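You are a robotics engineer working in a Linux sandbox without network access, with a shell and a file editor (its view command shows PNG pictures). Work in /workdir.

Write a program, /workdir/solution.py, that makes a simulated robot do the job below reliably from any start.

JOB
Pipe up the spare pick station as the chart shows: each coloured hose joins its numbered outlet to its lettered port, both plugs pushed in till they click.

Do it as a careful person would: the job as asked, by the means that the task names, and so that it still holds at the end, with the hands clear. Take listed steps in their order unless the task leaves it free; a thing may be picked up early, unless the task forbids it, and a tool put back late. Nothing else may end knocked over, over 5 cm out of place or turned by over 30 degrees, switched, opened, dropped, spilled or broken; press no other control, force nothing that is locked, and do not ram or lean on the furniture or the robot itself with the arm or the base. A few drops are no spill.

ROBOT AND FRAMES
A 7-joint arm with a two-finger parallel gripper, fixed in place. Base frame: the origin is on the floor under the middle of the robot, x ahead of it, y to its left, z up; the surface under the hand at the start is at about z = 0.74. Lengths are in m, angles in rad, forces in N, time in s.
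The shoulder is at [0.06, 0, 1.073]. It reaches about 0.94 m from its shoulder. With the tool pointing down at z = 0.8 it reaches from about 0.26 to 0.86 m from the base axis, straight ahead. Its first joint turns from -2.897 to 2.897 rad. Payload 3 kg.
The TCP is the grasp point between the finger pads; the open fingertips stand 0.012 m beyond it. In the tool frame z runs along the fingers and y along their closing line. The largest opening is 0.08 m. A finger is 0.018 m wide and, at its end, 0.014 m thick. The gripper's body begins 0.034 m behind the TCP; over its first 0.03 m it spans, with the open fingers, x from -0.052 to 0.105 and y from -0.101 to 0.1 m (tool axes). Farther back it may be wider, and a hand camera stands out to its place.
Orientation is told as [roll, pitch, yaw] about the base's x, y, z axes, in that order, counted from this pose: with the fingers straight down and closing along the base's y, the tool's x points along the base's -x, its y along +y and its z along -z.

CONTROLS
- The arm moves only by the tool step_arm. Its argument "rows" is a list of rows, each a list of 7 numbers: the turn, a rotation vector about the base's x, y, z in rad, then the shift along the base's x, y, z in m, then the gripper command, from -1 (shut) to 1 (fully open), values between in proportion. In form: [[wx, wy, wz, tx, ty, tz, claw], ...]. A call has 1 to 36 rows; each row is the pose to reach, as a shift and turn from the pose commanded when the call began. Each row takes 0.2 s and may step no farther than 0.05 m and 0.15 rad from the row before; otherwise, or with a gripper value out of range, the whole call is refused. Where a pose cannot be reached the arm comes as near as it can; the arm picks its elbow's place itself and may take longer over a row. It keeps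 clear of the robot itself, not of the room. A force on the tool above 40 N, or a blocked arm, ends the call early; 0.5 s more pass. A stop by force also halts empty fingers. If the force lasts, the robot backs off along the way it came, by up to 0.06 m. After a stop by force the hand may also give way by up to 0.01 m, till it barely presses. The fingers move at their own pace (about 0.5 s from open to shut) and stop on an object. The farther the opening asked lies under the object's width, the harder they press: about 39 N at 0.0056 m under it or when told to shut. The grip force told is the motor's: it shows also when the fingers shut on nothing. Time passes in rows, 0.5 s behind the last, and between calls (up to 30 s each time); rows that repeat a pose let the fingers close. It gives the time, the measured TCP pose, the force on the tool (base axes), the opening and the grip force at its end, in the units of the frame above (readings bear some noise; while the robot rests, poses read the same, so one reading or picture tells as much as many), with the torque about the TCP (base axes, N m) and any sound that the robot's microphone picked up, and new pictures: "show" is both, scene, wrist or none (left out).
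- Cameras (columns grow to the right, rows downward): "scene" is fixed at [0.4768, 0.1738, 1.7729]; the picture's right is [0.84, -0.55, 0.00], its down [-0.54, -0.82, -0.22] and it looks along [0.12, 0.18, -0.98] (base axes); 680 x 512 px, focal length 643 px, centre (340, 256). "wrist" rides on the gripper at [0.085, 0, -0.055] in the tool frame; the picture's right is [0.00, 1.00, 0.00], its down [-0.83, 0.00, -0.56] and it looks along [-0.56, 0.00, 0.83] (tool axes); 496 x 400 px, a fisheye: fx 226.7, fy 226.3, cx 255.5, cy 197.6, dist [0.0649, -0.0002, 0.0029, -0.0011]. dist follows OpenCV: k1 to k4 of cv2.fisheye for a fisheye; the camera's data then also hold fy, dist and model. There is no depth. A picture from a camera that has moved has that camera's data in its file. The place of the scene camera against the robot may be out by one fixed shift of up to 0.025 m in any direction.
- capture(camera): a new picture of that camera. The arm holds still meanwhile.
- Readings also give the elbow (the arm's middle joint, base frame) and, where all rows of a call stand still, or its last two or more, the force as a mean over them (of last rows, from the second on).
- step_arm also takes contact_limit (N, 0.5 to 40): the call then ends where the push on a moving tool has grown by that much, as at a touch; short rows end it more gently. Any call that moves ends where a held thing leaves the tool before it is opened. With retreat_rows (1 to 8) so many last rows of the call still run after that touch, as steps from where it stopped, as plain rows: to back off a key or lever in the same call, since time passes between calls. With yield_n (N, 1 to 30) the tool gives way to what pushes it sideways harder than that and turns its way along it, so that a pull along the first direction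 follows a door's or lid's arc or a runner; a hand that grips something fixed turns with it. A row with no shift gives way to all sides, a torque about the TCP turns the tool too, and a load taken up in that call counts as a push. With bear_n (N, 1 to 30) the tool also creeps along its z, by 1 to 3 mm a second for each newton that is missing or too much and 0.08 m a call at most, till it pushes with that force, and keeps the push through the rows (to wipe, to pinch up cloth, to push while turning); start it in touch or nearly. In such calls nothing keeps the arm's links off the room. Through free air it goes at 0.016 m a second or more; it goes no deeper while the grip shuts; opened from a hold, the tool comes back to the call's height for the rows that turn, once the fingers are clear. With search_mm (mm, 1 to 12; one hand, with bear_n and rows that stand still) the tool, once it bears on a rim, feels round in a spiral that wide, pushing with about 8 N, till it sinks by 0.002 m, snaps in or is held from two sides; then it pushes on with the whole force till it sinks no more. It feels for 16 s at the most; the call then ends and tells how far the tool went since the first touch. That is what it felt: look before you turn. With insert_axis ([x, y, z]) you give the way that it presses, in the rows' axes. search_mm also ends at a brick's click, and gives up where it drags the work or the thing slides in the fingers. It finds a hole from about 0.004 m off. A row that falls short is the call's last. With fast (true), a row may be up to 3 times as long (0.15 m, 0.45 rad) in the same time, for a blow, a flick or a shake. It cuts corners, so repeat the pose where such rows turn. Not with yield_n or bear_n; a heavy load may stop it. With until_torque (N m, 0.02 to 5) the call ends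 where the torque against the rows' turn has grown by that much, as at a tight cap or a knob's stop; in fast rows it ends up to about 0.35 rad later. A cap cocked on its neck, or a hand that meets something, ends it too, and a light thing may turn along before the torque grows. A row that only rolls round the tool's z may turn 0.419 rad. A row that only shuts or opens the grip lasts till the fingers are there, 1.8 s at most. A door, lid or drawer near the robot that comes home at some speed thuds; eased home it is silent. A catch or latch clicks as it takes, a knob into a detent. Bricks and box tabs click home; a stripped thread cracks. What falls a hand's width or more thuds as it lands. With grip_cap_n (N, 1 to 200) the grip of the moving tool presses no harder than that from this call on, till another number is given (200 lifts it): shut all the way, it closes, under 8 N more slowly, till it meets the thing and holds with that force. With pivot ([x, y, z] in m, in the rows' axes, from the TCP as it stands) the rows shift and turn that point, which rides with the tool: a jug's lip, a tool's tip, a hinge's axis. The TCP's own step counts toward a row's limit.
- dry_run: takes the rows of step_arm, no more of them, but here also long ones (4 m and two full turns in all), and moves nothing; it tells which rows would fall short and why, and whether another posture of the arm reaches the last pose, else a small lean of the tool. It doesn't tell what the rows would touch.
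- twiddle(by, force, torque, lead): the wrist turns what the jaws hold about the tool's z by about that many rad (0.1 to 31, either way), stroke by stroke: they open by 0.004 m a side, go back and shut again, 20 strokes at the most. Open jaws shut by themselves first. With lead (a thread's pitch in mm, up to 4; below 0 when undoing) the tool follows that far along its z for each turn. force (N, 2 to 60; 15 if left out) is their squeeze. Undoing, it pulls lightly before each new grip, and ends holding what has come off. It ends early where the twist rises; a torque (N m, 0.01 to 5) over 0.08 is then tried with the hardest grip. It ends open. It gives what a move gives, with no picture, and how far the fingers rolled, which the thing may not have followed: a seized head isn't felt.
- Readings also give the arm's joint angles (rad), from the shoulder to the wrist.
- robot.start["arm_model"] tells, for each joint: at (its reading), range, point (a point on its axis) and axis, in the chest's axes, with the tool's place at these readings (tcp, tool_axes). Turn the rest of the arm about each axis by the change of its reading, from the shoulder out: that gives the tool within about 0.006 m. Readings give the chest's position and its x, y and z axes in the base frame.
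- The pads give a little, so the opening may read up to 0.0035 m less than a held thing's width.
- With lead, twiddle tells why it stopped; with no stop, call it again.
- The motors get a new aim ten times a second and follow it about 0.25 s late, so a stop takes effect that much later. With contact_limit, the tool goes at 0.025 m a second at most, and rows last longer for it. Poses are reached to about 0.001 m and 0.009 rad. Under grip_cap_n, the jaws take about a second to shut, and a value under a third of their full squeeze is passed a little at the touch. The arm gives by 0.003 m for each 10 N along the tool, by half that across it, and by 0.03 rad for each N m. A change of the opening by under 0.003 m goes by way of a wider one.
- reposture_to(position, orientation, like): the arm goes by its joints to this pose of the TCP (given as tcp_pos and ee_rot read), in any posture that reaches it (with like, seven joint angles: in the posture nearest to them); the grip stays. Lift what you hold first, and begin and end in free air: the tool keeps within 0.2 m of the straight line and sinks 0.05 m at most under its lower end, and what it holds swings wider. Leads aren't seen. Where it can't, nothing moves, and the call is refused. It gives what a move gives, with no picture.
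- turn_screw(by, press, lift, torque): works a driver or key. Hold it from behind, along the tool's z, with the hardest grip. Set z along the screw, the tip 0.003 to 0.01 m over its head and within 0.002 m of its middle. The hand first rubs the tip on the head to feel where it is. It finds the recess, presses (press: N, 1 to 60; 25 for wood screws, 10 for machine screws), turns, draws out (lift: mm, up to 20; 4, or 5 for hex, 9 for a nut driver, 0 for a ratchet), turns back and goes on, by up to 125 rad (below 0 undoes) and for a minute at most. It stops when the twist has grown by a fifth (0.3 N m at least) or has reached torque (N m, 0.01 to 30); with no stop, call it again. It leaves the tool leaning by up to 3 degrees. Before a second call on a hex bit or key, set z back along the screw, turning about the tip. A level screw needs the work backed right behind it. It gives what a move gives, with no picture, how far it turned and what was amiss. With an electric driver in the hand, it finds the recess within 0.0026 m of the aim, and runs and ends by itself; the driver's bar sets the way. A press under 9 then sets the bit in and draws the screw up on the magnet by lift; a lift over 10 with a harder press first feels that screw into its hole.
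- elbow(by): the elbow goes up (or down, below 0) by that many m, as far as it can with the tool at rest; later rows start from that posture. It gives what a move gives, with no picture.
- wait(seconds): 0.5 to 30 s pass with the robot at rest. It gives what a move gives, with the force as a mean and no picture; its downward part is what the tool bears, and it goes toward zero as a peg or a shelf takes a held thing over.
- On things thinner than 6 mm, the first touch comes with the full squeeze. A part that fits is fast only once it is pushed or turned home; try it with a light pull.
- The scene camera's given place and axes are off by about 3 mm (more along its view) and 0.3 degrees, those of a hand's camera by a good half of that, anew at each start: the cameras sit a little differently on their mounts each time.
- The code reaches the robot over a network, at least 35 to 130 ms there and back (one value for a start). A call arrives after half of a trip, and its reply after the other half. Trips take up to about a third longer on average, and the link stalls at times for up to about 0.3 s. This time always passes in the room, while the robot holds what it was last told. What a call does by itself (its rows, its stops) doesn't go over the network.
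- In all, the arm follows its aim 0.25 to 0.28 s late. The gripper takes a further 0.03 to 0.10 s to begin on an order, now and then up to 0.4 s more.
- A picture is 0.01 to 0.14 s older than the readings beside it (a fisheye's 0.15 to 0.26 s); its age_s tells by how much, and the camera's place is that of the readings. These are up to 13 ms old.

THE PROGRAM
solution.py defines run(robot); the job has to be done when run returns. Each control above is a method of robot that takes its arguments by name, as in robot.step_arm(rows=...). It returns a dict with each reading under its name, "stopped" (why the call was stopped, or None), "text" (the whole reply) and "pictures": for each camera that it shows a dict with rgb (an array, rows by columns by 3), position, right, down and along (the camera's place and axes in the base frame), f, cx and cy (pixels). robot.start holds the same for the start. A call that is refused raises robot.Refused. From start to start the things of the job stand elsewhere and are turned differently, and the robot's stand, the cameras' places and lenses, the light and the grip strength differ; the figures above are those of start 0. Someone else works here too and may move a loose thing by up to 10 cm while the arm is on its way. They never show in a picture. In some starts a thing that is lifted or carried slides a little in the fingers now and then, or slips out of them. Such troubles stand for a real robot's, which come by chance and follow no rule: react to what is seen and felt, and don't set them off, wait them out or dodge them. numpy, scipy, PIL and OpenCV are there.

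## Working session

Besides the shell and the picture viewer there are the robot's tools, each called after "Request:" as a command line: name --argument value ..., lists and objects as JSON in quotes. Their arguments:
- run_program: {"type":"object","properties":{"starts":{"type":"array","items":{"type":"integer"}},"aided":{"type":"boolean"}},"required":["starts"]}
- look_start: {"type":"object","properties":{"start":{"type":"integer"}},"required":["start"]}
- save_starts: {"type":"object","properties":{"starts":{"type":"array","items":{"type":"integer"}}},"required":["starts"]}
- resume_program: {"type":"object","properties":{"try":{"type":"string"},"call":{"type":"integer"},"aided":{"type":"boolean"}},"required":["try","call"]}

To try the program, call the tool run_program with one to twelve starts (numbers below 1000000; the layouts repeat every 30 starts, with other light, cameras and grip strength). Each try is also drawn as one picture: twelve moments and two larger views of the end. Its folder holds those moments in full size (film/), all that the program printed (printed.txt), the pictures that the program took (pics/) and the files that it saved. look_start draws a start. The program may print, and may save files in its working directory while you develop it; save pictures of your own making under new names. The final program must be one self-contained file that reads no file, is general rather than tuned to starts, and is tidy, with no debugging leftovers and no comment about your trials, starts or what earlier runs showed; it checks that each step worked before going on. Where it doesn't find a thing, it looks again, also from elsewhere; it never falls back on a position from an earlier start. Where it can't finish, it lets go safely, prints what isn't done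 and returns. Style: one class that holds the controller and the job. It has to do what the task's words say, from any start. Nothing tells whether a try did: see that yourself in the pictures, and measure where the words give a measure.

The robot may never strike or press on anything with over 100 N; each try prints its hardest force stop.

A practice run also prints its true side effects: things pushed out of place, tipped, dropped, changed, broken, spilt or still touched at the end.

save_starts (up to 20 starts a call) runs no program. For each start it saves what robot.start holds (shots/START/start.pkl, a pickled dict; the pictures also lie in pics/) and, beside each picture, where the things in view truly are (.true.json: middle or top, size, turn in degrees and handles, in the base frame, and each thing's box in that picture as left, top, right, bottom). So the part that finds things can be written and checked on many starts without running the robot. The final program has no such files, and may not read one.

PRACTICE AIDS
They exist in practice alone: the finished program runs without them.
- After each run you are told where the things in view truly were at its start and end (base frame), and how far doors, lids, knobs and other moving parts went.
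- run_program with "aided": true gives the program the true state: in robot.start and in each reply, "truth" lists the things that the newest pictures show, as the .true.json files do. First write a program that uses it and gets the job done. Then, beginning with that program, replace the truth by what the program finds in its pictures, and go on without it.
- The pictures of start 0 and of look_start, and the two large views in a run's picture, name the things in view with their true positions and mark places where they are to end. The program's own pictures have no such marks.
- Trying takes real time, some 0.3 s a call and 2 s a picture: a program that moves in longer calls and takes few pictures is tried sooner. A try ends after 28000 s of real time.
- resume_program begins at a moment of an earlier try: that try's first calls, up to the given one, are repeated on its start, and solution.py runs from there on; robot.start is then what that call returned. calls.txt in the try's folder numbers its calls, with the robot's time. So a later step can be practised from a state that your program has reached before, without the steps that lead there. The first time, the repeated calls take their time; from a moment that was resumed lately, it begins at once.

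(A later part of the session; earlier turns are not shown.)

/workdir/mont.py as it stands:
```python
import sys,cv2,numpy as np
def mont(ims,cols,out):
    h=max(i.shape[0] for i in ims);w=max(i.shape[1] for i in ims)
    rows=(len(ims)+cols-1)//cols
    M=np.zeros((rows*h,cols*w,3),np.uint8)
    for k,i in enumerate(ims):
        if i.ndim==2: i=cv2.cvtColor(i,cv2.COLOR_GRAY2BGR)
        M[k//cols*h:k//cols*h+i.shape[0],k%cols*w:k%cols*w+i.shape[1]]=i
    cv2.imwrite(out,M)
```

View /workdir/v/b.png

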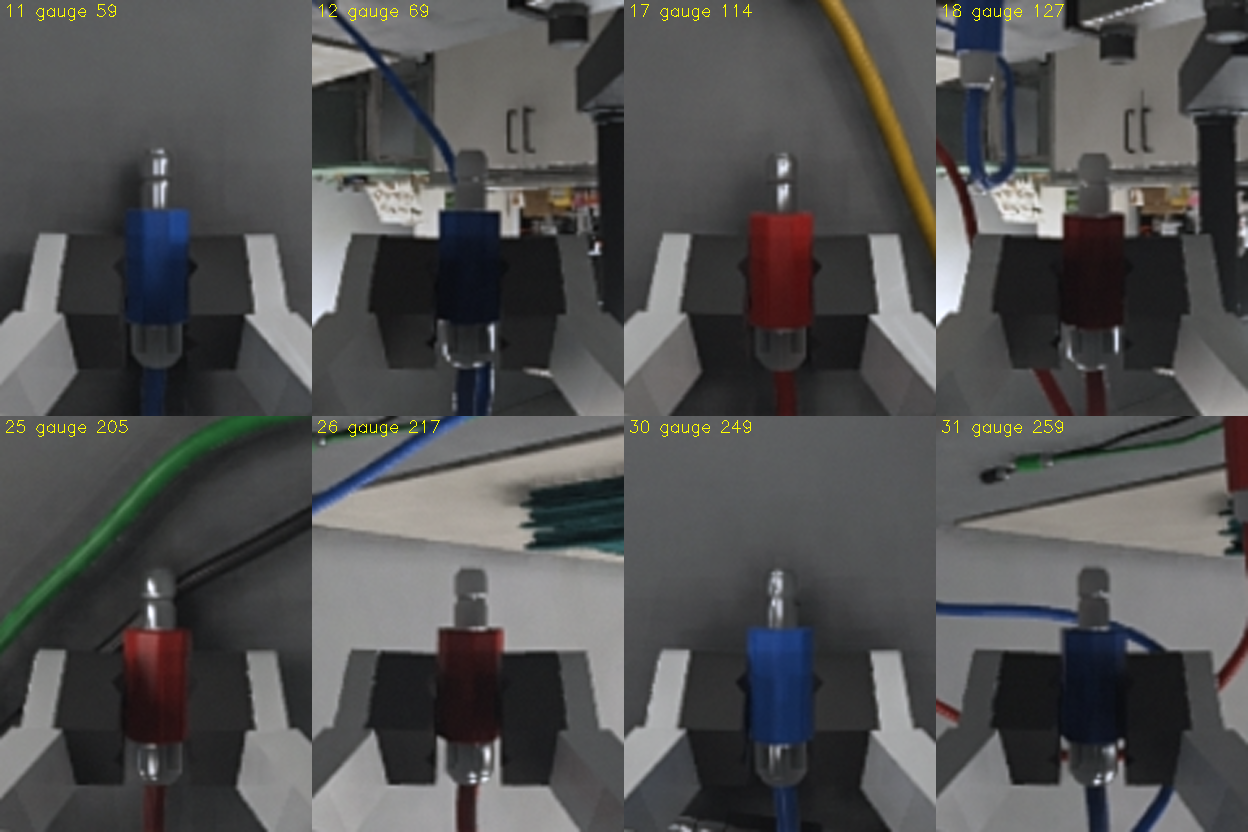

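```bash
cd /workdir && ls && cat core.py
```

```text
__pycache__
ba.pkl
ba.py
cam.py
coarse.pkl
col.py
core.py
core_v0.py
core_v1.py
dev.py
ex1.py
ex2.py
ex3.py
ex4.py
ex5.py
ex6.py
kin.py
lib0.py
mont.py
pics
pl1.py
rep.sh
runs
shots
show.py
sol_plan.py
solution.py
start0
t_f.py
t_plug.py
v
"""Pipes up the pick station: five hoses, each from its outlet to its port."""
import cv2
import numpy as np
from scipy.optimize import least_squares
from scipy.spatial.transform import Rotation

# The station in its own frame: u to the right, v toward the chart, z above the floor.
LABEL_Z = 0.7502
SOCKETS = {
    "1": (-0.080, 0.05, 0.7993), "2": (-0.040, 0.05, 0.7993), "3": (0.0, 0.05, 0.7993),
    "4": (0.040, 0.05, 0.7993), "5": (0.080, 0.05, 0.7993),
    "A": (-0.130, -0.05, 0.7972), "B": (-0.075, -0.05, 0.7972), "C": (0.0, -0.05, 0.7911),
    "D": (0.070, -0.05, 0.7932), "E": (0.110, -0.05, 0.7932),
}
HOLES = np.array(list(SOCKETS.values()))
LABELS = np.array([(u, v - 0.033, LABEL_Z) for u, v, _ in HOLES])

TABLE_Z = 0.740
# What the hand has to keep clear of, in the same frame: (u from, u to, v from, v to, top).
FIXTURES = [
    (-0.370, 0.900, -0.165, 0.600, TABLE_Z), (-0.165, 0.165, -0.103, 0.106, 0.750),
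    (-0.105, 0.105, 0.033, 0.095, 0.786), (-0.122, 0.122, 0.042, 0.058, 0.776),
    (-0.146, -0.035, -0.066, -0.034, 0.785), (-0.015, 0.035, -0.066, -0.034, 0.777),
    (0.055, 0.148, -0.066, -0.034, 0.779), (-0.900, -0.395, -0.300, 0.600, 0.778),
    (-0.900, -0.470, -0.200, 0.600, 0.850), (0.440, 0.900, -0.165, 0.000, 0.792),
    (0.460, 0.900, 0.000, 0.600, 0.850),
]
CHART_FOOT, CHART_SLOPE, CHART_TOP = 0.22, 0.5, 1.01

# The hand in the tool frame: (half width, outline in x and z). The fingers are added by their opening.
HAND_PARTS = [
    (0.101, [(-0.021, -0.034), (0.021, -0.034), (0.030, -0.107), (-0.030, -0.107)]),
    (0.012, [(-0.030, -0.046), (-0.052, -0.046), (-0.052, -0.086), (-0.030, -0.086)]),
    (0.014, [(0.073, -0.063), (0.097, -0.047), (0.112, -0.070), (0.088, -0.087)]),
    (0.045, [(-0.045, -0.107), (0.045, -0.107), (0.060, -0.300), (-0.060, -0.300)]),
]
FINGER_OUTLINE = [(-0.009, 0.012), (0.009, 0.012), (0.009, -0.034), (-0.009, -0.034)]

# A plug along its axis, measured from the middle of its coloured body: (from, to, radius).
NOSE, BODY, COLLAR = (0.010, 0.022, 0.003), (-0.010, 0.010, 0.0062), (-0.017, -0.010, 0.0045)
LYING_Z = TABLE_Z + 0.006
TINTS = {"blue": (-0.63, -0.01, 0.64), "red": (0.75, -0.35, -0.40),
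         "green": (-0.40, 0.52, -0.12), "yellow": (0.52, 0.31, -0.83)}

SLANT = np.radians(44)
TRAILS = {"1": 190, "2": 160, "E": 5, "D": -5, "5": -30}
GRIP = 0.0075
AJAR = 0.019
TRAIL = 0.21
HANG = 0.065
TOUCHDOWN = 0.265
CRUISE_Z = 1.0
PROBES = sorted(((0.0018 * (i + j % 2 / 2), 0.0016 * j) for i in range(-4, 4) for j in (-1, 0, 1)),
                key=lambda probe: np.hypot(probe[0] - 0.0001, 2.5 * probe[1]))[:18]
YAW_MIDDLE = np.radians(20)

UP = np.array([0.0, 0.0, 1.0])
SHOULDER = np.array([0.06, 0.0, 1.073])
TOOL_DOWN = np.diag([-1.0, 1.0, -1.0])
CAMERA_AT = np.array([0.085, 0.0, -0.055])
CAMERA_ALONG = np.array([-0.56, 0.0, 0.828])


def unit(v):
    v = np.asarray(v, float)
    return v / np.maximum(np.linalg.norm(v, axis=-1, keepdims=True), 1e-12)


def turn(vector):
    return Rotation.from_rotvec(vector).as_matrix()


def turn_between(first, second):
    return Rotation.from_matrix(second @ first.T).as_rotvec()


def heading(angle):
    return np.array([np.cos(angle), np.sin(angle), 0.0])


def tool_axes(yaw, tilt):
    """Fingers down, then tipped toward the heading yaw; the camera is on the side away from it."""
    return turn([0, 0, yaw]) @ turn([0, -tilt, 0]) @ TOOL_DOWN


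def wrap(angle):
    return (angle + np.pi) % (2 * np.pi) - np.pi


def bearing(place):
    """The direction in which a place lies from the shoulder."""
    return np.arctan2(place[1], place[0] - SHOULDER[0])


def yaw_and_tilt(place, axes):
    """A tool pose as a yaw within the wrist's range, followed by a rotation vector that tips the fingers."""
    rotation = axes @ TOOL_DOWN
    *_, z, w = Rotation.from_matrix(rotation).as_quat()
    middle = bearing(place) + YAW_MIDDLE
    yaw = middle + wrap(2 * np.arctan2(z, w) - middle)
    return yaw, turn_between(np.eye(3), turn(-yaw * UP) @ rotation)


def yaw_margin(place, axes):
    """How far a pose is from the yaw at which the wrist has to go round the other way."""
    return np.pi - abs(yaw_and_tilt(place, axes)[0] - bearing(place) - YAW_MIDDLE)


def upright(place, axes, height):
    """The pose over a place with the fingers straight down, drawn in as far as the arm's length asks."""
    reach = 0.088 + np.sqrt(0.69 ** 2 - (height - 0.866) ** 2)
    spot = (place - SHOULDER) * [1, 1, 0]
    spot = SHOULDER + spot * min(1.0, reach / np.linalg.norm(spot))
    yaw = np.clip(yaw_and_tilt(place, axes)[0], bearing(place) - 1.95, bearing(place) + 3.52)
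    return np.r_[spot[:2], height], turn(yaw * UP) @ TOOL_DOWN


def sidelong(place, axes):
    """A tipped pose swung away from pointing outward, to where the wrist can follow the tipping."""
    return turn(max(1.48 + bearing(place) - yaw_and_tilt(place, axes)[0], 0) * UP) @ axes


def shell(outline, left, right, gap=0.006):
    """Points all over the rim of an outline in x and z, drawn out along y."""
    corners = np.array(outline)
    rim = np.vstack([np.linspace(a, b, 2 + int(np.linalg.norm(b - a) / gap))
                     for a, b in zip(corners, np.roll(corners, -1, 0))])
    return np.array([(x, y, z) for y in np.linspace(left, right, 2 + int(abs(right - left) / gap)) for x, z in rim])


HAND = np.vstack([shell(outline, -half, half) for half, outline in HAND_PARTS])
FINGER = shell(FINGER_OUTLINE, 0, 0.014, 0.003)
FINGER[:, 1] *= np.interp(FINGER[:, 2], [-0.022, -0.006], [1.86, 1.0])


def project(view, points):
    """Pixel places of points in the base frame; those behind the camera land outside the picture."""
    c = (np.asarray(points, float) - view["position"]) @ view["axes"].T
    if view["dist"] is None:
        scale = 1.0 / np.maximum(c[..., 2], 1e-4)
    else:
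        radius = np.maximum(np.hypot(c[..., 0], c[..., 1]), 1e-9)
        angle = np.minimum(np.arctan2(radius, c[..., 2]), 1.9)
        scale = angle * np.polyval([*view["dist"][::-1], 1.0], angle ** 2) / radius
    return c[..., :2] * scale[..., None] * view["focal"] + view["centre"]


def sample(view, points, image=None):
    """The picture's values at a grid of points."""
    pixels = project(view, points).astype(np.float32)
    source = view["rgb"] if image is None else image
    return cv2.remap(source, pixels[..., 0], pixels[..., 1], cv2.INTER_LINEAR)


def grid(origin, across, along, xs, ys):
    return origin + xs[None, :, None] * across + ys[:, None, None] * along


def peak(score):
    """Column and row of a score map's top, to a fraction of a cell; None if it lies on the rim."""
    j, i = np.unravel_index(score.argmax(), score.shape)
    if not (0 < i < score.shape[1] - 1 and 0 < j < score.shape[0] - 1):
        return None
    shift = [0.5 * (a - c) / min(a - 2 * b + c, -1e-9) for a, b, c in (score[j, i - 1:i + 2], score[j - 1:j + 2, i])]
    return np.array([i, j]) + shift


def paint(patch, colour, cell):
    """How much of each pixel (0 to 1) is of a hose's colour; cell is a pixel's size in m."""
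    if colour == "black":
        bright = patch.max(2) + 2
        size = 2 * int(0.011 / cell) + 1
        ground = cv2.morphologyEx(cv2.blur(bright, (size // 5, size // 5)), cv2.MORPH_CLOSE, np.ones((size, size)))
        return np.clip((0.92 - bright / ground) / 0.6, 0, 1)
    shade = np.log(patch + 4)
    chroma = shade - shade.mean(2, keepdims=True)
    tint = np.array(TINTS[colour], np.float32)
    strength = chroma @ tint / np.linalg.norm(tint)
    likeness = strength / (np.linalg.norm(chroma, axis=2) + 1e-3)
    return np.clip(strength / np.linalg.norm(tint), 0, 1) * np.clip((likeness - 0.8) / 0.12, 0, 1)


class PipeUp:
    def __init__(self, robot):
        self.robot = robot
        self.now = robot.start
        self.aim = (self.position, self.axes)
        self.opening = 0.08
        self.mount_error = np.zeros(6)
        self.origin = None
        self.frame = None
        self.seated = {}
        self.surveys = {}
        self.held = None

    # ------------------------------------------------------------------ motion

    @property
    def position(self):
        return np.array(self.now["tcp_pos"], float)

    @property
    def axes(self):
        return Rotation.from_euler("xyz", self.now["ee_rot"]).as_matrix() @ TOOL_DOWN

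    @property
    def force(self):
        return np.array(self.now.get("mean force", self.now["ft_force"]), float)

    def rows(self, poses):
        start, start_axes = self.aim
        claw = float(np.clip(self.opening / 0.04 - 1, -1, 1))
        rows, last = [], np.zeros(3)
        for place, axes in poses:
            short = turn_between(start_axes, axes)
            last = min(short, short - 2 * np.pi * unit(short), key=lambda vector: np.linalg.norm(vector - last))
            rows.append([*last.tolist(), *(place - start).tolist(), claw])
        return rows

    def send(self, poses, **options):
        """One call of step_arm through the given poses. Tells whether it ran to its end."""
        self.now = self.robot.step_arm(rows=self.rows(poses), **options)
        short = np.linalg.norm(self.position - poses[-1][0]) > 0.004 and np.linalg.norm(self.force) < 4
        arrived = not (self.now["stopped"] or short)
        self.aim = poses[-1] if arrived else (self.position, self.axes)
        return arrived

    def path(self, waypoints, step, swing):
        """Poses through the waypoints that never turn the wrist past its end stop."""
        poses, place = [], self.aim[0]
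        yaw, tilt = yaw_and_tilt(*self.aim)
        for goal, goal_axes in waypoints:
            goal_yaw, goal_tilt = yaw_and_tilt(goal, goal_axes)
            angle = np.hypot(goal_yaw - yaw, np.linalg.norm(goal_tilt - tilt))
            count = int(np.ceil(max(np.linalg.norm(goal - place) / step, angle / swing) - 1e-6))
            for k in np.linspace(0, 1, count + 1)[1:]:
                axes = turn((yaw + k * (goal_yaw - yaw)) * UP) @ turn(tilt + k * (goal_tilt - tilt)) @ TOOL_DOWN
                poses.append((place + k * (goal - place), axes))
            place, yaw, tilt = goal, goal_yaw, goal_tilt
        return poses or [self.aim]

    def reaches(self, waypoints):
        return "would fall short" not in self.robot.dry_run(rows=self.rows(self.path(waypoints, 0.3, 0.6)[:36]))

    def follow(self, waypoints, step=0.045, swing=0.12, rest=0, **options):
        poses = self.path(waypoints, step, swing)
        poses += [poses[-1]] * rest
        return all(self.send(poses[k:k + 24], **options) for k in range(0, len(poses), 24))

    def go(self, place, axes=None, **options):
        return self.follow([(np.asarray(place, float), self.aim[1] if axes is None else axes)], **options)

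    def set_opening(self, opening, rows=3, **options):
        self.opening = opening
        self.send([self.aim] * rows, **options)

    def over(self, place, axes, near=0.1):
        """Waypoints to a pose; a long way or a wide turn is made upright, at a height that clears the hoses."""
        start, start_axes = self.aim
        swing = abs(yaw_and_tilt(start, start_axes)[0] - yaw_and_tilt(place, axes)[0])
        if np.linalg.norm((place - start)[:2]) < near and swing < 0.7:
            return [(place, axes)]
        height = max(start[2], place[2], CRUISE_Z)
        return [(np.r_[start[:2], max(start[2], 0.93)], start_axes), upright(start, start_axes, height),
                upright(place, axes, height), (np.r_[place[:2], max(place[2], 0.93)], axes), (place, axes)]

    def straighten(self):
        """Rises and brings a swung-out elbow or a flipped wrist back to the plain posture."""
        joints = self.now["joint angles"]
        if abs(joints[2]) < 0.45 and abs(joints[4]) < 1.2 and joints[5] > 0:
            return
        self.go(np.r_[self.aim[0][:2], max(self.aim[0][2], CRUISE_Z + 0.04)])
        place, axes = upright(*self.aim, self.aim[0][2])
        like = [bearing(place), 0.2, 0.0, 2.0, 0.0, 0.9, bearing(place) - yaw_and_tilt(place, axes)[0]]
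        try:
            self.now = self.robot.reposture_to(
                position=place.tolist(), like=[float(angle) for angle in like],
                orientation=Rotation.from_matrix(axes @ TOOL_DOWN).as_euler("xyz").tolist())
            self.aim = (self.position, self.axes)
        except self.robot.Refused:
            self.debug("refused")

    def clearance(self, place, axes, opening, floor=TABLE_Z):
        """How near the hand at this pose comes to anything rigid; the fingers may go down to the floor given."""
        boxes = FIXTURES + [(u - 0.008, u + 0.008, v - 0.008, v + 0.008, z) for u, v, z in HOLES]
        boxes += [(u - 0.005, u + 0.005, v - 0.005, v + 0.005, z + 0.028) for u, v, z in map(SOCKETS.get, self.seated)]
        finger = FINGER + [0, opening / 2, 0]
        points = self.to_station(place + np.vstack([HAND, finger, finger * [1, -1, 1]]) @ axes.T)
        u, v, z = points.T
        gaps = [np.maximum((CHART_FOOT + CHART_SLOPE * (z - TABLE_Z) - v) / np.hypot(1, CHART_SLOPE), z - CHART_TOP).min()]
        for left, right, front, back, top in boxes:
            outside = np.array([np.maximum(left - u, u - right), np.maximum(front - v, v - back), z - top])
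            gap = np.linalg.norm(np.maximum(outside, 0), axis=0) + np.minimum(outside.max(0), 0)
            gaps.append(gap[:len(HAND) if top <= floor else None].min())
        return min(gaps)

    # ----------------------------------------------------------------- cameras

    def view_of(self, picture):
        axes = Rotation.from_matrix([picture["right"], picture["down"], picture["along"]]).as_matrix()
        fisheye = picture.get("model") == "fisheye"
        rgb = np.asarray(picture["rgb"], np.float32)
        shade = np.log(rgb[rgb.min(2) >= np.median(rgb.min(2))] + 4)
        cast = np.exp(np.median(shade - shade.mean(1, keepdims=True), axis=0))
        view = {"rgb": rgb / cast, "given": (np.array(picture["position"], float), axes),
                "focal": np.array([picture["f"], picture.get("fy", picture["f"])], float),
                "centre": np.array([picture["cx"], picture["cy"]], float),
                "dist": np.array(picture["dist"], float) if fisheye else None,
                "tool": (self.position, self.axes), "width": self.now["gripper_width"]}
        return self.remount(view, self.mount_error if fisheye else np.zeros(6))

    @staticmethod
    def remount(view, error):
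        place, axes = view["given"]
        return {**view, "position": place + axes.T @ error[:3], "axes": turn(error[3:]) @ axes}

    def look(self, camera="wrist"):
        return self.view_of(self.robot.capture(camera=camera)["pictures"][camera])

    def look_at(self, target, distance, yaw, tilt):
< truncated lines 354-603 >
...0) / 0.02 + 2 * self.awkwardness(middle, axis, distance)
                    + max(-0.12 - v, -0.345 - u, u - 0.40, 0) / 0.015)

        return [spot[:2] for spot in sorted(spots, key=cost)]

    def trail_spots(self, socket, side, colour, wish):
        spots = [(np.r_[self.to_base(SOCKETS[socket])[:2], LYING_Z] + TRAIL * self.outward(wish + off),
                  self.outward(wish + off), abs(off) / 60) for off in range(-20, 21, 4)]
        return self.rank_spots(spots, side, colour)

    # --------------------------------------------------------------- picking

    @staticmethod
    def grasp_pose(middle, axis, slant, flip=False):
        """The tool's pose on a lying plug, with the fingers at the angle slant to the way its nose points."""
        top = unit(UP - axis * axis[2])
        z = np.cos(slant) * axis - np.sin(slant) * top
        x = (np.sin(slant) * axis + np.cos(slant) * top) * (-1 if flip else 1)
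        place = middle - GRIP * np.cos(slant) / np.cos(SLANT) * axis + (0.012 * np.sin(slant) + 0.009 * abs(np.cos(slant)) - 0.005) * top
        place[2] = max(place[2], TABLE_Z + 0.001 + 0.012 * abs(z[2]) + 0.009 * abs(x[2]))
        return place, np.column_stack([x, np.cross(z, x), z])

    def measure(self, colour, middle, axis):
        """Looks at a plug from close by, from two sides. Gives its pose, or None if it is not there."""
        axes = upright(middle, tool_axes(np.arctan2(axis[1], axis[0]) + np.pi, 0), CRUISE_Z)[1] @ turn([0, 0.26, 0])
        ahead = unit(axes[:, 0] * [1, 1, 0])
        self.opening = AJAR
        views = []
        for sideways in (0.055, -0.055):
            stand = np.r_[middle[:2], max(middle[2] + 0.08, 0.845)] - 0.01 * ahead + sideways * axes[:, 1]
            stands = [stand + back * (0.5 * UP - self.outward(90)) for back in np.arange(0, 0.2, 0.02)]
            stand = next((stand for stand in stands if self.clearance(stand, axes, AJAR) > 0.008), stands[-1])
            self.follow(self.over(stand, axes, near=0.16), rest=1)
            views.append(self.look())
        flat = self.fit_plug(views, colour, middle, axis, keep_height=True)
        free = self.fit_plug(views, colour, flat[0], flat[1])
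        self.debug("measure", colour, flat, free)
        lifted = (free[0][2] > LYING_Z + 0.0025 or abs(free[1][2]) > 0.16) and free[2] > flat[2]
        middle, axis, likeness = free if lifted else flat
        middle[2] = max(middle[2], TABLE_Z + NOSE[2] - 0.02 * axis[2])
        return (middle, axis) if likeness > 0.8 else None

    def gauge(self, colour):
        """How far the held plug has slid along its axis, by the ends of its coloured body; None if it isn't seen."""
        view = self.look()
        middle, axis = self.position + self.axes @ self.held[0], self.axes @ self.held[1]
        cell = 0.00025
        lengths = np.arange(-0.030, 0.030, cell)
        facing = unit(view["position"] - middle)
        strip = sample(view, grid(middle + 0.005 * facing, self.axes[:, 1], axis, np.arange(-8, 9) * 0.0004, lengths))
        if colour == "black":
            cover = -np.log(strip.mean((1, 2)) + 8)
        else:
            cover = paint(strip, colour, cell).mean(1)
        ends = np.repeat([-1, 1, 0, 1, -1], [16, 16, 48, 16, 16]) / 32
        score = np.correlate(cover, ends)
        k = score.argmax()
        shift = lengths[k] + (len(ends) - 1) / 2 * cell
        self.debug("gauge", colour, shift, score[k])
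        return shift if score[k] > 0.15 else None

    def holds(self):
        return 0.008 < self.now["gripper_width"] < 0.0135

    def grab(self, middle, axis, place, axes):
        """Shuts the fingers on a plug, at the given pose of the tool."""
        self.opening = AJAR
        if not (self.follow(self.over(place + 0.04 * UP, axes, near=0.16))
                and self.follow([(place + 0.005 * UP, axes), (place, axes)], step=0.012, rest=1)):
            return False
        return self.shut(middle, axis)

    def shut(self, middle, axis):
        self.set_opening(0.0)
        self.held = (self.axes.T @ (middle - self.position) * [1, 0, 1], unit(self.axes.T @ axis * [1, 0, 1]))
        return self.holds()

    def pick(self, colour, middle, axis):
        """Takes a plug at a slant, and grips it anew if it sits too far in or out."""
        place, axes = self.grasp_pose(middle, axis, SLANT)
        gripped = self.grab(middle, axis, place, axes)
        for _ in range(3):
            if not (gripped and self.regauge(colour)):
                break
            if abs(self.grip_error()) < 0.0025:
                return True
            middle = self.position + self.axes @ self.held[0]
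            place = self.aim[0] + self.grip_error() * unit(axis * [1, 1, 0])
            self.set_opening(AJAR, rows=2)
            gripped = (self.clearance(place, axes, AJAR) > 0.001 and self.go(place, step=0.005, rest=1)
                       and self.shut(middle, axis))
        self.let_go(0.05 * UP)
        return False

    def grip_error(self):
        """How much farther than is best the held plug stands out of the fingers."""
        return self.held[0] @ self.held[1] - GRIP

    def regauge(self, colour):
        shift = self.gauge(colour) if self.holds() else None
        if shift is None:
            return False
        self.held = (self.held[0] + shift * self.held[1], self.held[1])
        return True

    def let_go(self, retreat):
        self.set_opening(AJAR, rows=2)
        self.held = None
        self.go(self.aim[0] + retreat, step=0.02)

    def shift_plug(self, middle, axis, goals, distance):
        """Moves a plug that the hand cannot take at a slant to the first of the goals that it can get to."""
        def grasp(middle, axis, slant, flip):
            return self.grasp_pose(middle, unit(axis * [1, 1, 0]), slant, flip)

        def cost(way):
            pose = grasp(middle, axis, *way)
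            return abs(way[0] - np.pi / 2) - 100 * min(self.clearance(*pose, AJAR), 0.008) - min(yaw_margin(*pose), 1)

        for way in sorted([(slant, flip) for slant in np.radians([90, 75, 105, 60, 120]) for flip in (False, True)], key=cost):
            start = grasp(middle, axis, *way)
            if self.clearance(*start, AJAR) < 0.001 or yaw_margin(*start) < 0.3:
                continue
            ends = (grasp(*goal, *way) for goal in goals[:30])
            end = next((end for end in ends if self.clearance(*end, AJAR) > 0.004 and yaw_margin(*end) > 0.3
                        and abs(yaw_and_tilt(*start)[0] - yaw_and_tilt(*end)[0]) < 2.0), None)
            if end is None:
                continue
            lift = 0.003 * UP * (self.finger_room(*start, distance) < 0.001)
            landing = np.r_[end[0][:2], max(start[0][2] + lift[2], end[0][2]) + 0.002]
            route = [(start[0] + 0.05 * UP, start[1]), (landing + 0.05 * UP, end[1]), (landing + 0.01 * UP, end[1])]
            if self.reaches(self.over(start[0] + 0.04 * UP, start[1], near=0.16) + [start] + route):
                self.debug("shift", self.to_station(end[0]), np.degrees(way[0]), way[1], lift[2], self.clearance(*start, AJAR))
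                if self.grab(middle, axis, start[0] + lift, start[1]) and self.follow(route, step=0.025):
                    self.go(landing, step=0.01)
                self.let_go(0.08 * UP)
                return True
        return False

    # -------------------------------------------------------------- plugging

    def plug_pose(self, socket, lean, held, height):
        """The tool's pose, leaning toward lean, that has a held plug upright with its tip this high over a socket."""
        middle, axis = held
        axes = self.pointing(lean, np.arctan2(axis[0], axis[2]))
        return self.to_base(SOCKETS[socket]) + height * UP - axes @ (middle + NOSE[1] * axis), axes

    def leans(self, socket, wish, held):
        """The directions in which the hand has room to lean at a socket, nearest to the wish first."""
        for lean in sorted(range(wish - 50, wish + 51, 5), key=lambda lean: abs(lean - wish)):
            pose = self.plug_pose(socket, lean, held, -0.012)
            if self.clearance(*pose, AJAR) > 0.002 and yaw_margin(*pose) > 0.3:
                yield lean

    def laying_route(self, socket, lean, trail):
        """Waypoints that lift a hose clear, touch its free plug down in the direction trail and draw it to a socket."""
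        place, axes = self.aim
        stage, lean_axes = self.plug_pose(socket, lean, self.held, 0.045)
        swung = sidelong(stage, lean_axes)
        above = self.to_base(SOCKETS[socket]) + TOUCHDOWN * trail + HANG * unit(swung[:, 0] * [1, 1, 0])
        crossing = self.to_station(place)[0] * self.to_station(above)[0] < 0
        height = 1.19 if crossing and self.seated else 1.08 if crossing else 1.01
        return [(place + 0.05 * UP, axes), upright(place, axes, height), upright(above, swung, height),
                upright(above, swung, 1.0), (np.r_[stage[:2], 0.89], swung), (stage, lean_axes)]

    def tethered_route(self, socket, lean):
        """Waypoints that take a hose's second plug over the other hoses to a socket."""
        place, axes = self.aim
        stage, lean_axes = self.plug_pose(socket, lean, self.held, 0.045)
        inward = unit((self.origin - place) * [1, 1, 0])
        swung = sidelong(stage, lean_axes)
        return [(place + 0.03 * UP, axes), upright(place + 0.09 * inward, axes, 0.94),
                upright(stage + 0.02 * self.outward(lean), swung, 0.955), (np.r_[stage[:2], 0.93], swung),
                (np.r_[stage[:2], 0.905], lean_axes), (stage, lean_axes)]

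    def depth(self, socket):
        return SOCKETS[socket][2] - self.to_station(self.position + self.axes @ (self.held[0] + NOSE[1] * self.held[1]))[2]

    def press(self, socket, place, axes):
        """Pushes the held plug down from a pose at a socket's rim, easing off side loads. Tells whether it latched."""
        self.go(place + 0.003 * UP, axes, step=0.015, rest=2)
        place = 2 * place + 0.003 * UP - self.position
        idle = self.force
        for reach in (0.004, 0.0075, 0.011, 0.0145, 0.0175, 0.020):
            self.send([(place - reach * UP, axes)] * 3)
            push = self.force - idle
            self.debug("press", reach, self.depth(socket), push @ self.frame, self.now.get("heard"))
            if "heard" in self.now or self.now["stopped"] or push[2] > 26:
                break
            if push[2] > 7 and self.depth(socket) < 0.003:
                return False
            place[:2] += 0.00015 * push[:2]
        return self.latched(idle)

    def latched(self, idle):
        """Tries the held plug with a light pull."""
        seat = self.position
        ease = np.r_[self.aim[0][:2], seat[2]], self.aim[1]
        self.send([(ease[0] + 0.0028 * UP, ease[1])] * 3)
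        pull = (idle - self.force)[2]
        self.debug("pull", pull, self.position[2] - seat[2], self.now.get("heard"))
        fast = pull > 3.5 and self.position[2] - seat[2] < 0.0015
        if fast:
            self.send([ease] * 2)
        return fast

    def insert(self, colour, socket, lean):
        """Feels for a socket's hole with light touches and pushes the held plug home."""
        fresh = False
        for along, across in PROBES:
            if not (fresh or self.regauge(colour)) or self.grip_error() < -0.005:
                return False
            place, axes = self.plug_pose(socket, lean, self.held, 0.0)
            if self.press(socket, place + along * self.outward(lean) + across * self.outward(lean + 90), axes):
                self.debug("insert", socket, along, across, self.depth(socket))
                self.seated[socket] = colour
                self.let_go(-0.06 * self.axes[:, 2])
                place, axes = np.r_[self.aim[0][:2], 0.97], self.aim[1]
                self.follow([(place - 0.04 * UP, axes), (place, sidelong(place, axes)), upright(place, sidelong(place, axes), CRUISE_Z)])
                return True
            fresh = self.depth(socket) < 0.003
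            self.go(np.r_[self.aim[0][:2], place[2] + 0.004], step=0.01)
        return False

    def plug_in(self, colour, socket, wish, side, trail=None):
        """Takes a loose plug of a hose to a socket. trail is (side, direction) for the hose's free end."""
        plugs = self.loose_plugs(side, colour)
        self.debug("plugs", colour, [(self.to_station(m), a @ self.frame) for m, a in plugs])
        if not plugs:
            return False
        spot = self.trail_spots(socket, trail[0], colour, trail[1])[0] if trail else None

        def routes():
            for lean in self.leans(socket, wish, self.held):
                bottom = self.plug_pose(socket, lean, self.held, -0.012)
                route = self.laying_route(socket, lean, spot[1]) if trail else self.tethered_route(socket, lean)
                if self.reaches(route + [bottom]):
                    self.debug("lean", lean)
                    yield lean, route

        distance = self.clutter(side, colour)
        plugs.sort(key=lambda plug: (min(self.awkwardness(*plug, distance), 1), self.to_station(plug[0])[1]))
        for plug in plugs:
            plug = self.measure(colour, *plug)
            if plug is None:
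                return False
            middle, axis = plug
            start = self.grasp_pose(middle, axis, SLANT)
            awkward = self.awkwardness(middle, axis, distance)
            self.debug("gap", self.clearance(*start, AJAR), awkward, spot and (self.to_station(spot[0]), spot[1] @ self.frame))
            if awkward < 1 and self.reaches(self.over(start[0] + 0.04 * UP, start[1], near=0.16) + [start]):
                if not self.pick(colour, middle, axis):
                    return False
                lean, route = next(routes(), (None, None))
                if lean is None:
                    self.let_go(0.05 * UP)
                    raise RuntimeError("no lean")
                self.carry(colour, route)
                if not self.insert(colour, socket, lean):
                    raise RuntimeError("no insert")
                return True
            if trail:
                level = unit(axis * [1, 1, 0])
                spots = [(self.to_base([side * u, v, LYING_Z]), turn(np.radians(angle) * UP) @ level)
                         for u in np.arange(0.23, 0.34, 0.015) for v in self.to_station(middle)[1] + np.array([0, 0.03])
                         for angle in (-40, -20, 0, 20, 40)]
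                goals = self.rank_spots([(m, a, np.linalg.norm(m - middle) / 0.2 + (1 - a @ level)) for m, a in spots], side, colour)
            else:
                first = next(name for name, tint in self.seated.items() if tint == colour)
                goals = self.trail_spots(first, side, colour, TRAILS[first])
            if self.shift_plug(middle, axis, goals, distance):
                break
        return False

    def carry(self, colour, route):
        self.follow(route, step=0.03, rest=1)

    def debug(self, *values):
        pass
```

```bash
cd /workdir && cat dev.py && cat solution.py && cat rep.sh && cat show.py
```

```text
import sys,pickle,time,numpy as np,traceback
np.set_printoptions(precision=4,suppress=True,linewidth=220)
import core
from core import *
def fmt(x):
    if isinstance(x,(float,np.floating)): return '%.4f'%x
    if isinstance(x,(list,tuple)): return '('+' '.join(map(fmt,x))+')'
    return str(x)
class Dev(PipeUp):
    def __init__(s,robot):
        s.log=[]; s.f=open('dev.txt','w'); s.g=open('calls_dev.txt','w'); s.tag=''; s.T=[]; super().__init__(robot)
    def note(s,*a): print('%6.1f'%s.now['time_s'],*map(fmt,a),file=s.f,flush=True)
    def debug(s,*a):
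        if a[0]=='measure':
            out=[]
            for m,ax,lk in a[2:]:
                t=s.near(a[1],m)
                e=None if t is None else ((m+0.0025*ax-t['centre'])@np.c_[unit(ax*[1,1,0]),np.cross(UP,unit(ax*[1,1,0])),UP]*1000).round(1)
                out+=['| err',e,'yaw %.1f'%((np.degrees(np.arctan2(ax[1],ax[0]))-t['yaw'])%180-90) if t else '','z %.4f pitch %.1f lk %.2f'%(m[2],np.degrees(np.arcsin(ax[2])),lk)]
            s.note('measure',a[1],*out); return
        if a[0]=='press':
            s.pr=getattr(s,'pr',[])+['%.0f/%.1f%s%s'%(a[1]*1000,a[2]*1000,a[3].round().astype(int),a[4] or '')]; return
        if getattr(s,'pr',None): pr=s.pr; s.pr=[]; s.note('press',*pr)
        if a[0]=='gauge':
            m=s.position+s.axes@s.held[0]; t=s.near(a[1],m)
            if t:
                ax=s.axes@s.held[1]; e=(t['centre']-m-0.0025*ax)@np.c_[ax,s.axes[:,1],np.cross(ax,s.axes[:,1])]*1000
                a=(*a,'true shift',e.round(1),'w',s.now['gripper_width'],'tilt',t.get('tilt'))
        s.note(*a)
    def near(s,col,m):
        T=[t for t in s.T if t['name']==col+' hose plug']
        return min(T,key=lambda t:np.linalg.norm(t['centre']-m)) if T else None
    def send(s,poses,**o):
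        r=super().send(poses,**o); n=s.now
        err=np.linalg.norm(s.position-poses[-1][0]); ang=np.linalg.norm(turn_between(poses[-1][1],s.axes))
        print('%6.1f'%n['time_s'],len(poses),s.to_station(s.position) if s.origin is not None else '','F',n.get('mean force',n['ft_force']),'w',n['gripper_width'],'q',np.round(n['joint angles'],2),o,file=s.g,flush=True)
        if n['stopped']: s.note('   STOP',n['stopped'][:110])
        elif not r or ang>0.03: s.note('   SHORT',err,ang,np.round(n['joint angles'],2))
        if 'heard' in n: s.note('   HEARD',n['heard'])
        return r
    def reaches(s,w):
        r=s.robot.dry_run(rows=s.rows(s.path(w,0.3,0.6)[:36]))
        if 'would fall short' in r: s.note('   dry',len(s.path(w,0.3,0.6)),r['would fall short'][:110])
        return 'would fall short' not in r
    def look(s,camera='wrist',tag=None):
        r=s.robot.capture(camera=camera); s.T=r.get('truth') or []
        v=s.view_of(r['pictures'][camera])
        s.log.append({**v,'rgb':v['rgb'].clip(0,255).astype(np.uint8),'cam':camera,'tag':'%s %.0f'%(tag or sys._getframe(1).f_code.co_name,s.now['time_s']),'t':s.now['time_s'],'truth':s.T,'held':s.held,'origin':s.origin,'frame':s.frame,'seated':dict(s.seated)}); return v
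    def st(s,t=''):
        o=s.now; s.note(t,o['tcp_pos'],'err',(s.position-s.aim[0])*1000,turn_between(s.aim[1],s.axes).round(3),'F',o.get('mean force',o['ft_force']),'w',o['gripper_width'],o['grasp_force'],'q',np.round(o['joint angles'],2))
    def save(s): pickle.dump(s.log,open('log.pkl','wb'))
    def carry(s,colour,route):
        super().carry(colour,route)
        if getattr(s,'split',False):
            for k in [0]:
                s.look('scene','carry')
                P=[s.to_station(t['centre']).round(3) for t in s.T if t['name']==colour+' hose plug' and np.linalg.norm(t['centre']-s.position)>0.03]
                s.note('  carry',k,s.to_station(s.position).round(3),P)
import sys; sys.path.insert(0,'/workdir')
from dev import *
def run(robot):
    a=Dev(robot)
    try: job(a,robot)
    except Exception: a.note(traceback.format_exc()[-300:])
    finally: a.save()
PLAN=[('blue','1',45,-1,(-1,190)),('red','2',45,1,(-1,160)),('red','A',320,-1,None),('blue','B',315,-1,None),
('green','E',300,-1,(1,5)),('green','3',45,1,None),('yellow','D',285,1,(1,-5)),('yellow','4',45,1,None),('black','5',45,-1,(1,-30)),('black','C',290,1,None)]
def job(a,robot):
    a.note(a.find_station(),a.origin,a.mount_error)
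    a.split=True
    for col,s1,l1,side,tr in PLAN:
        if tr and tr[0]!=side: a.survey(tr[0])
        if not any(a.plug_in(col,s1,l1,side,tr) for _ in range(3)): return
    a.look('scene')
#!/bin/bash
for d in /workdir/runs/$1*; do echo "== $d"; grep -v "it sank and\|HEARD snap" $d/dev.txt | sed 's/(1 is at the shoulder)//; s/; another posture.*//; s/  */ /g' | cut -c1-${2:-170}; done
import sys,pickle,cv2,glob
from mont import mont
# show.py run cam cols crop(x0,y0,x1,y1) scale [idx...]
run=glob.glob('runs/%s*'%sys.argv[1])[0]
L=[p for p in pickle.load(open(run+'/log.pkl','rb')) if p['cam']==sys.argv[2]]
cols=int(sys.argv[3]); x0,y0,x1,y1=map(int,sys.argv[4].split(',')); sc=float(sys.argv[5])
idx=[int(x) for x in sys.argv[6:]] or range(len(L))
ims=[]
for k in idx:
    i=cv2.resize(cv2.cvtColor(L[k]['rgb'].astype('uint8'),cv2.COLOR_RGB2BGR)[y0:y1,x0:x1],None,fx=sc,fy=sc,interpolation=cv2.INTER_CUBIC)
    cv2.putText(i,'%d %s'%(k,L[k].get('tag','')),(4,16),0,0.55,(0,255,255),1); ims.append(i)
mont(ims,cols,'v/%s.png'%('a' if sys.argv[2]=='scene' else 'b')); print(len(L))
```

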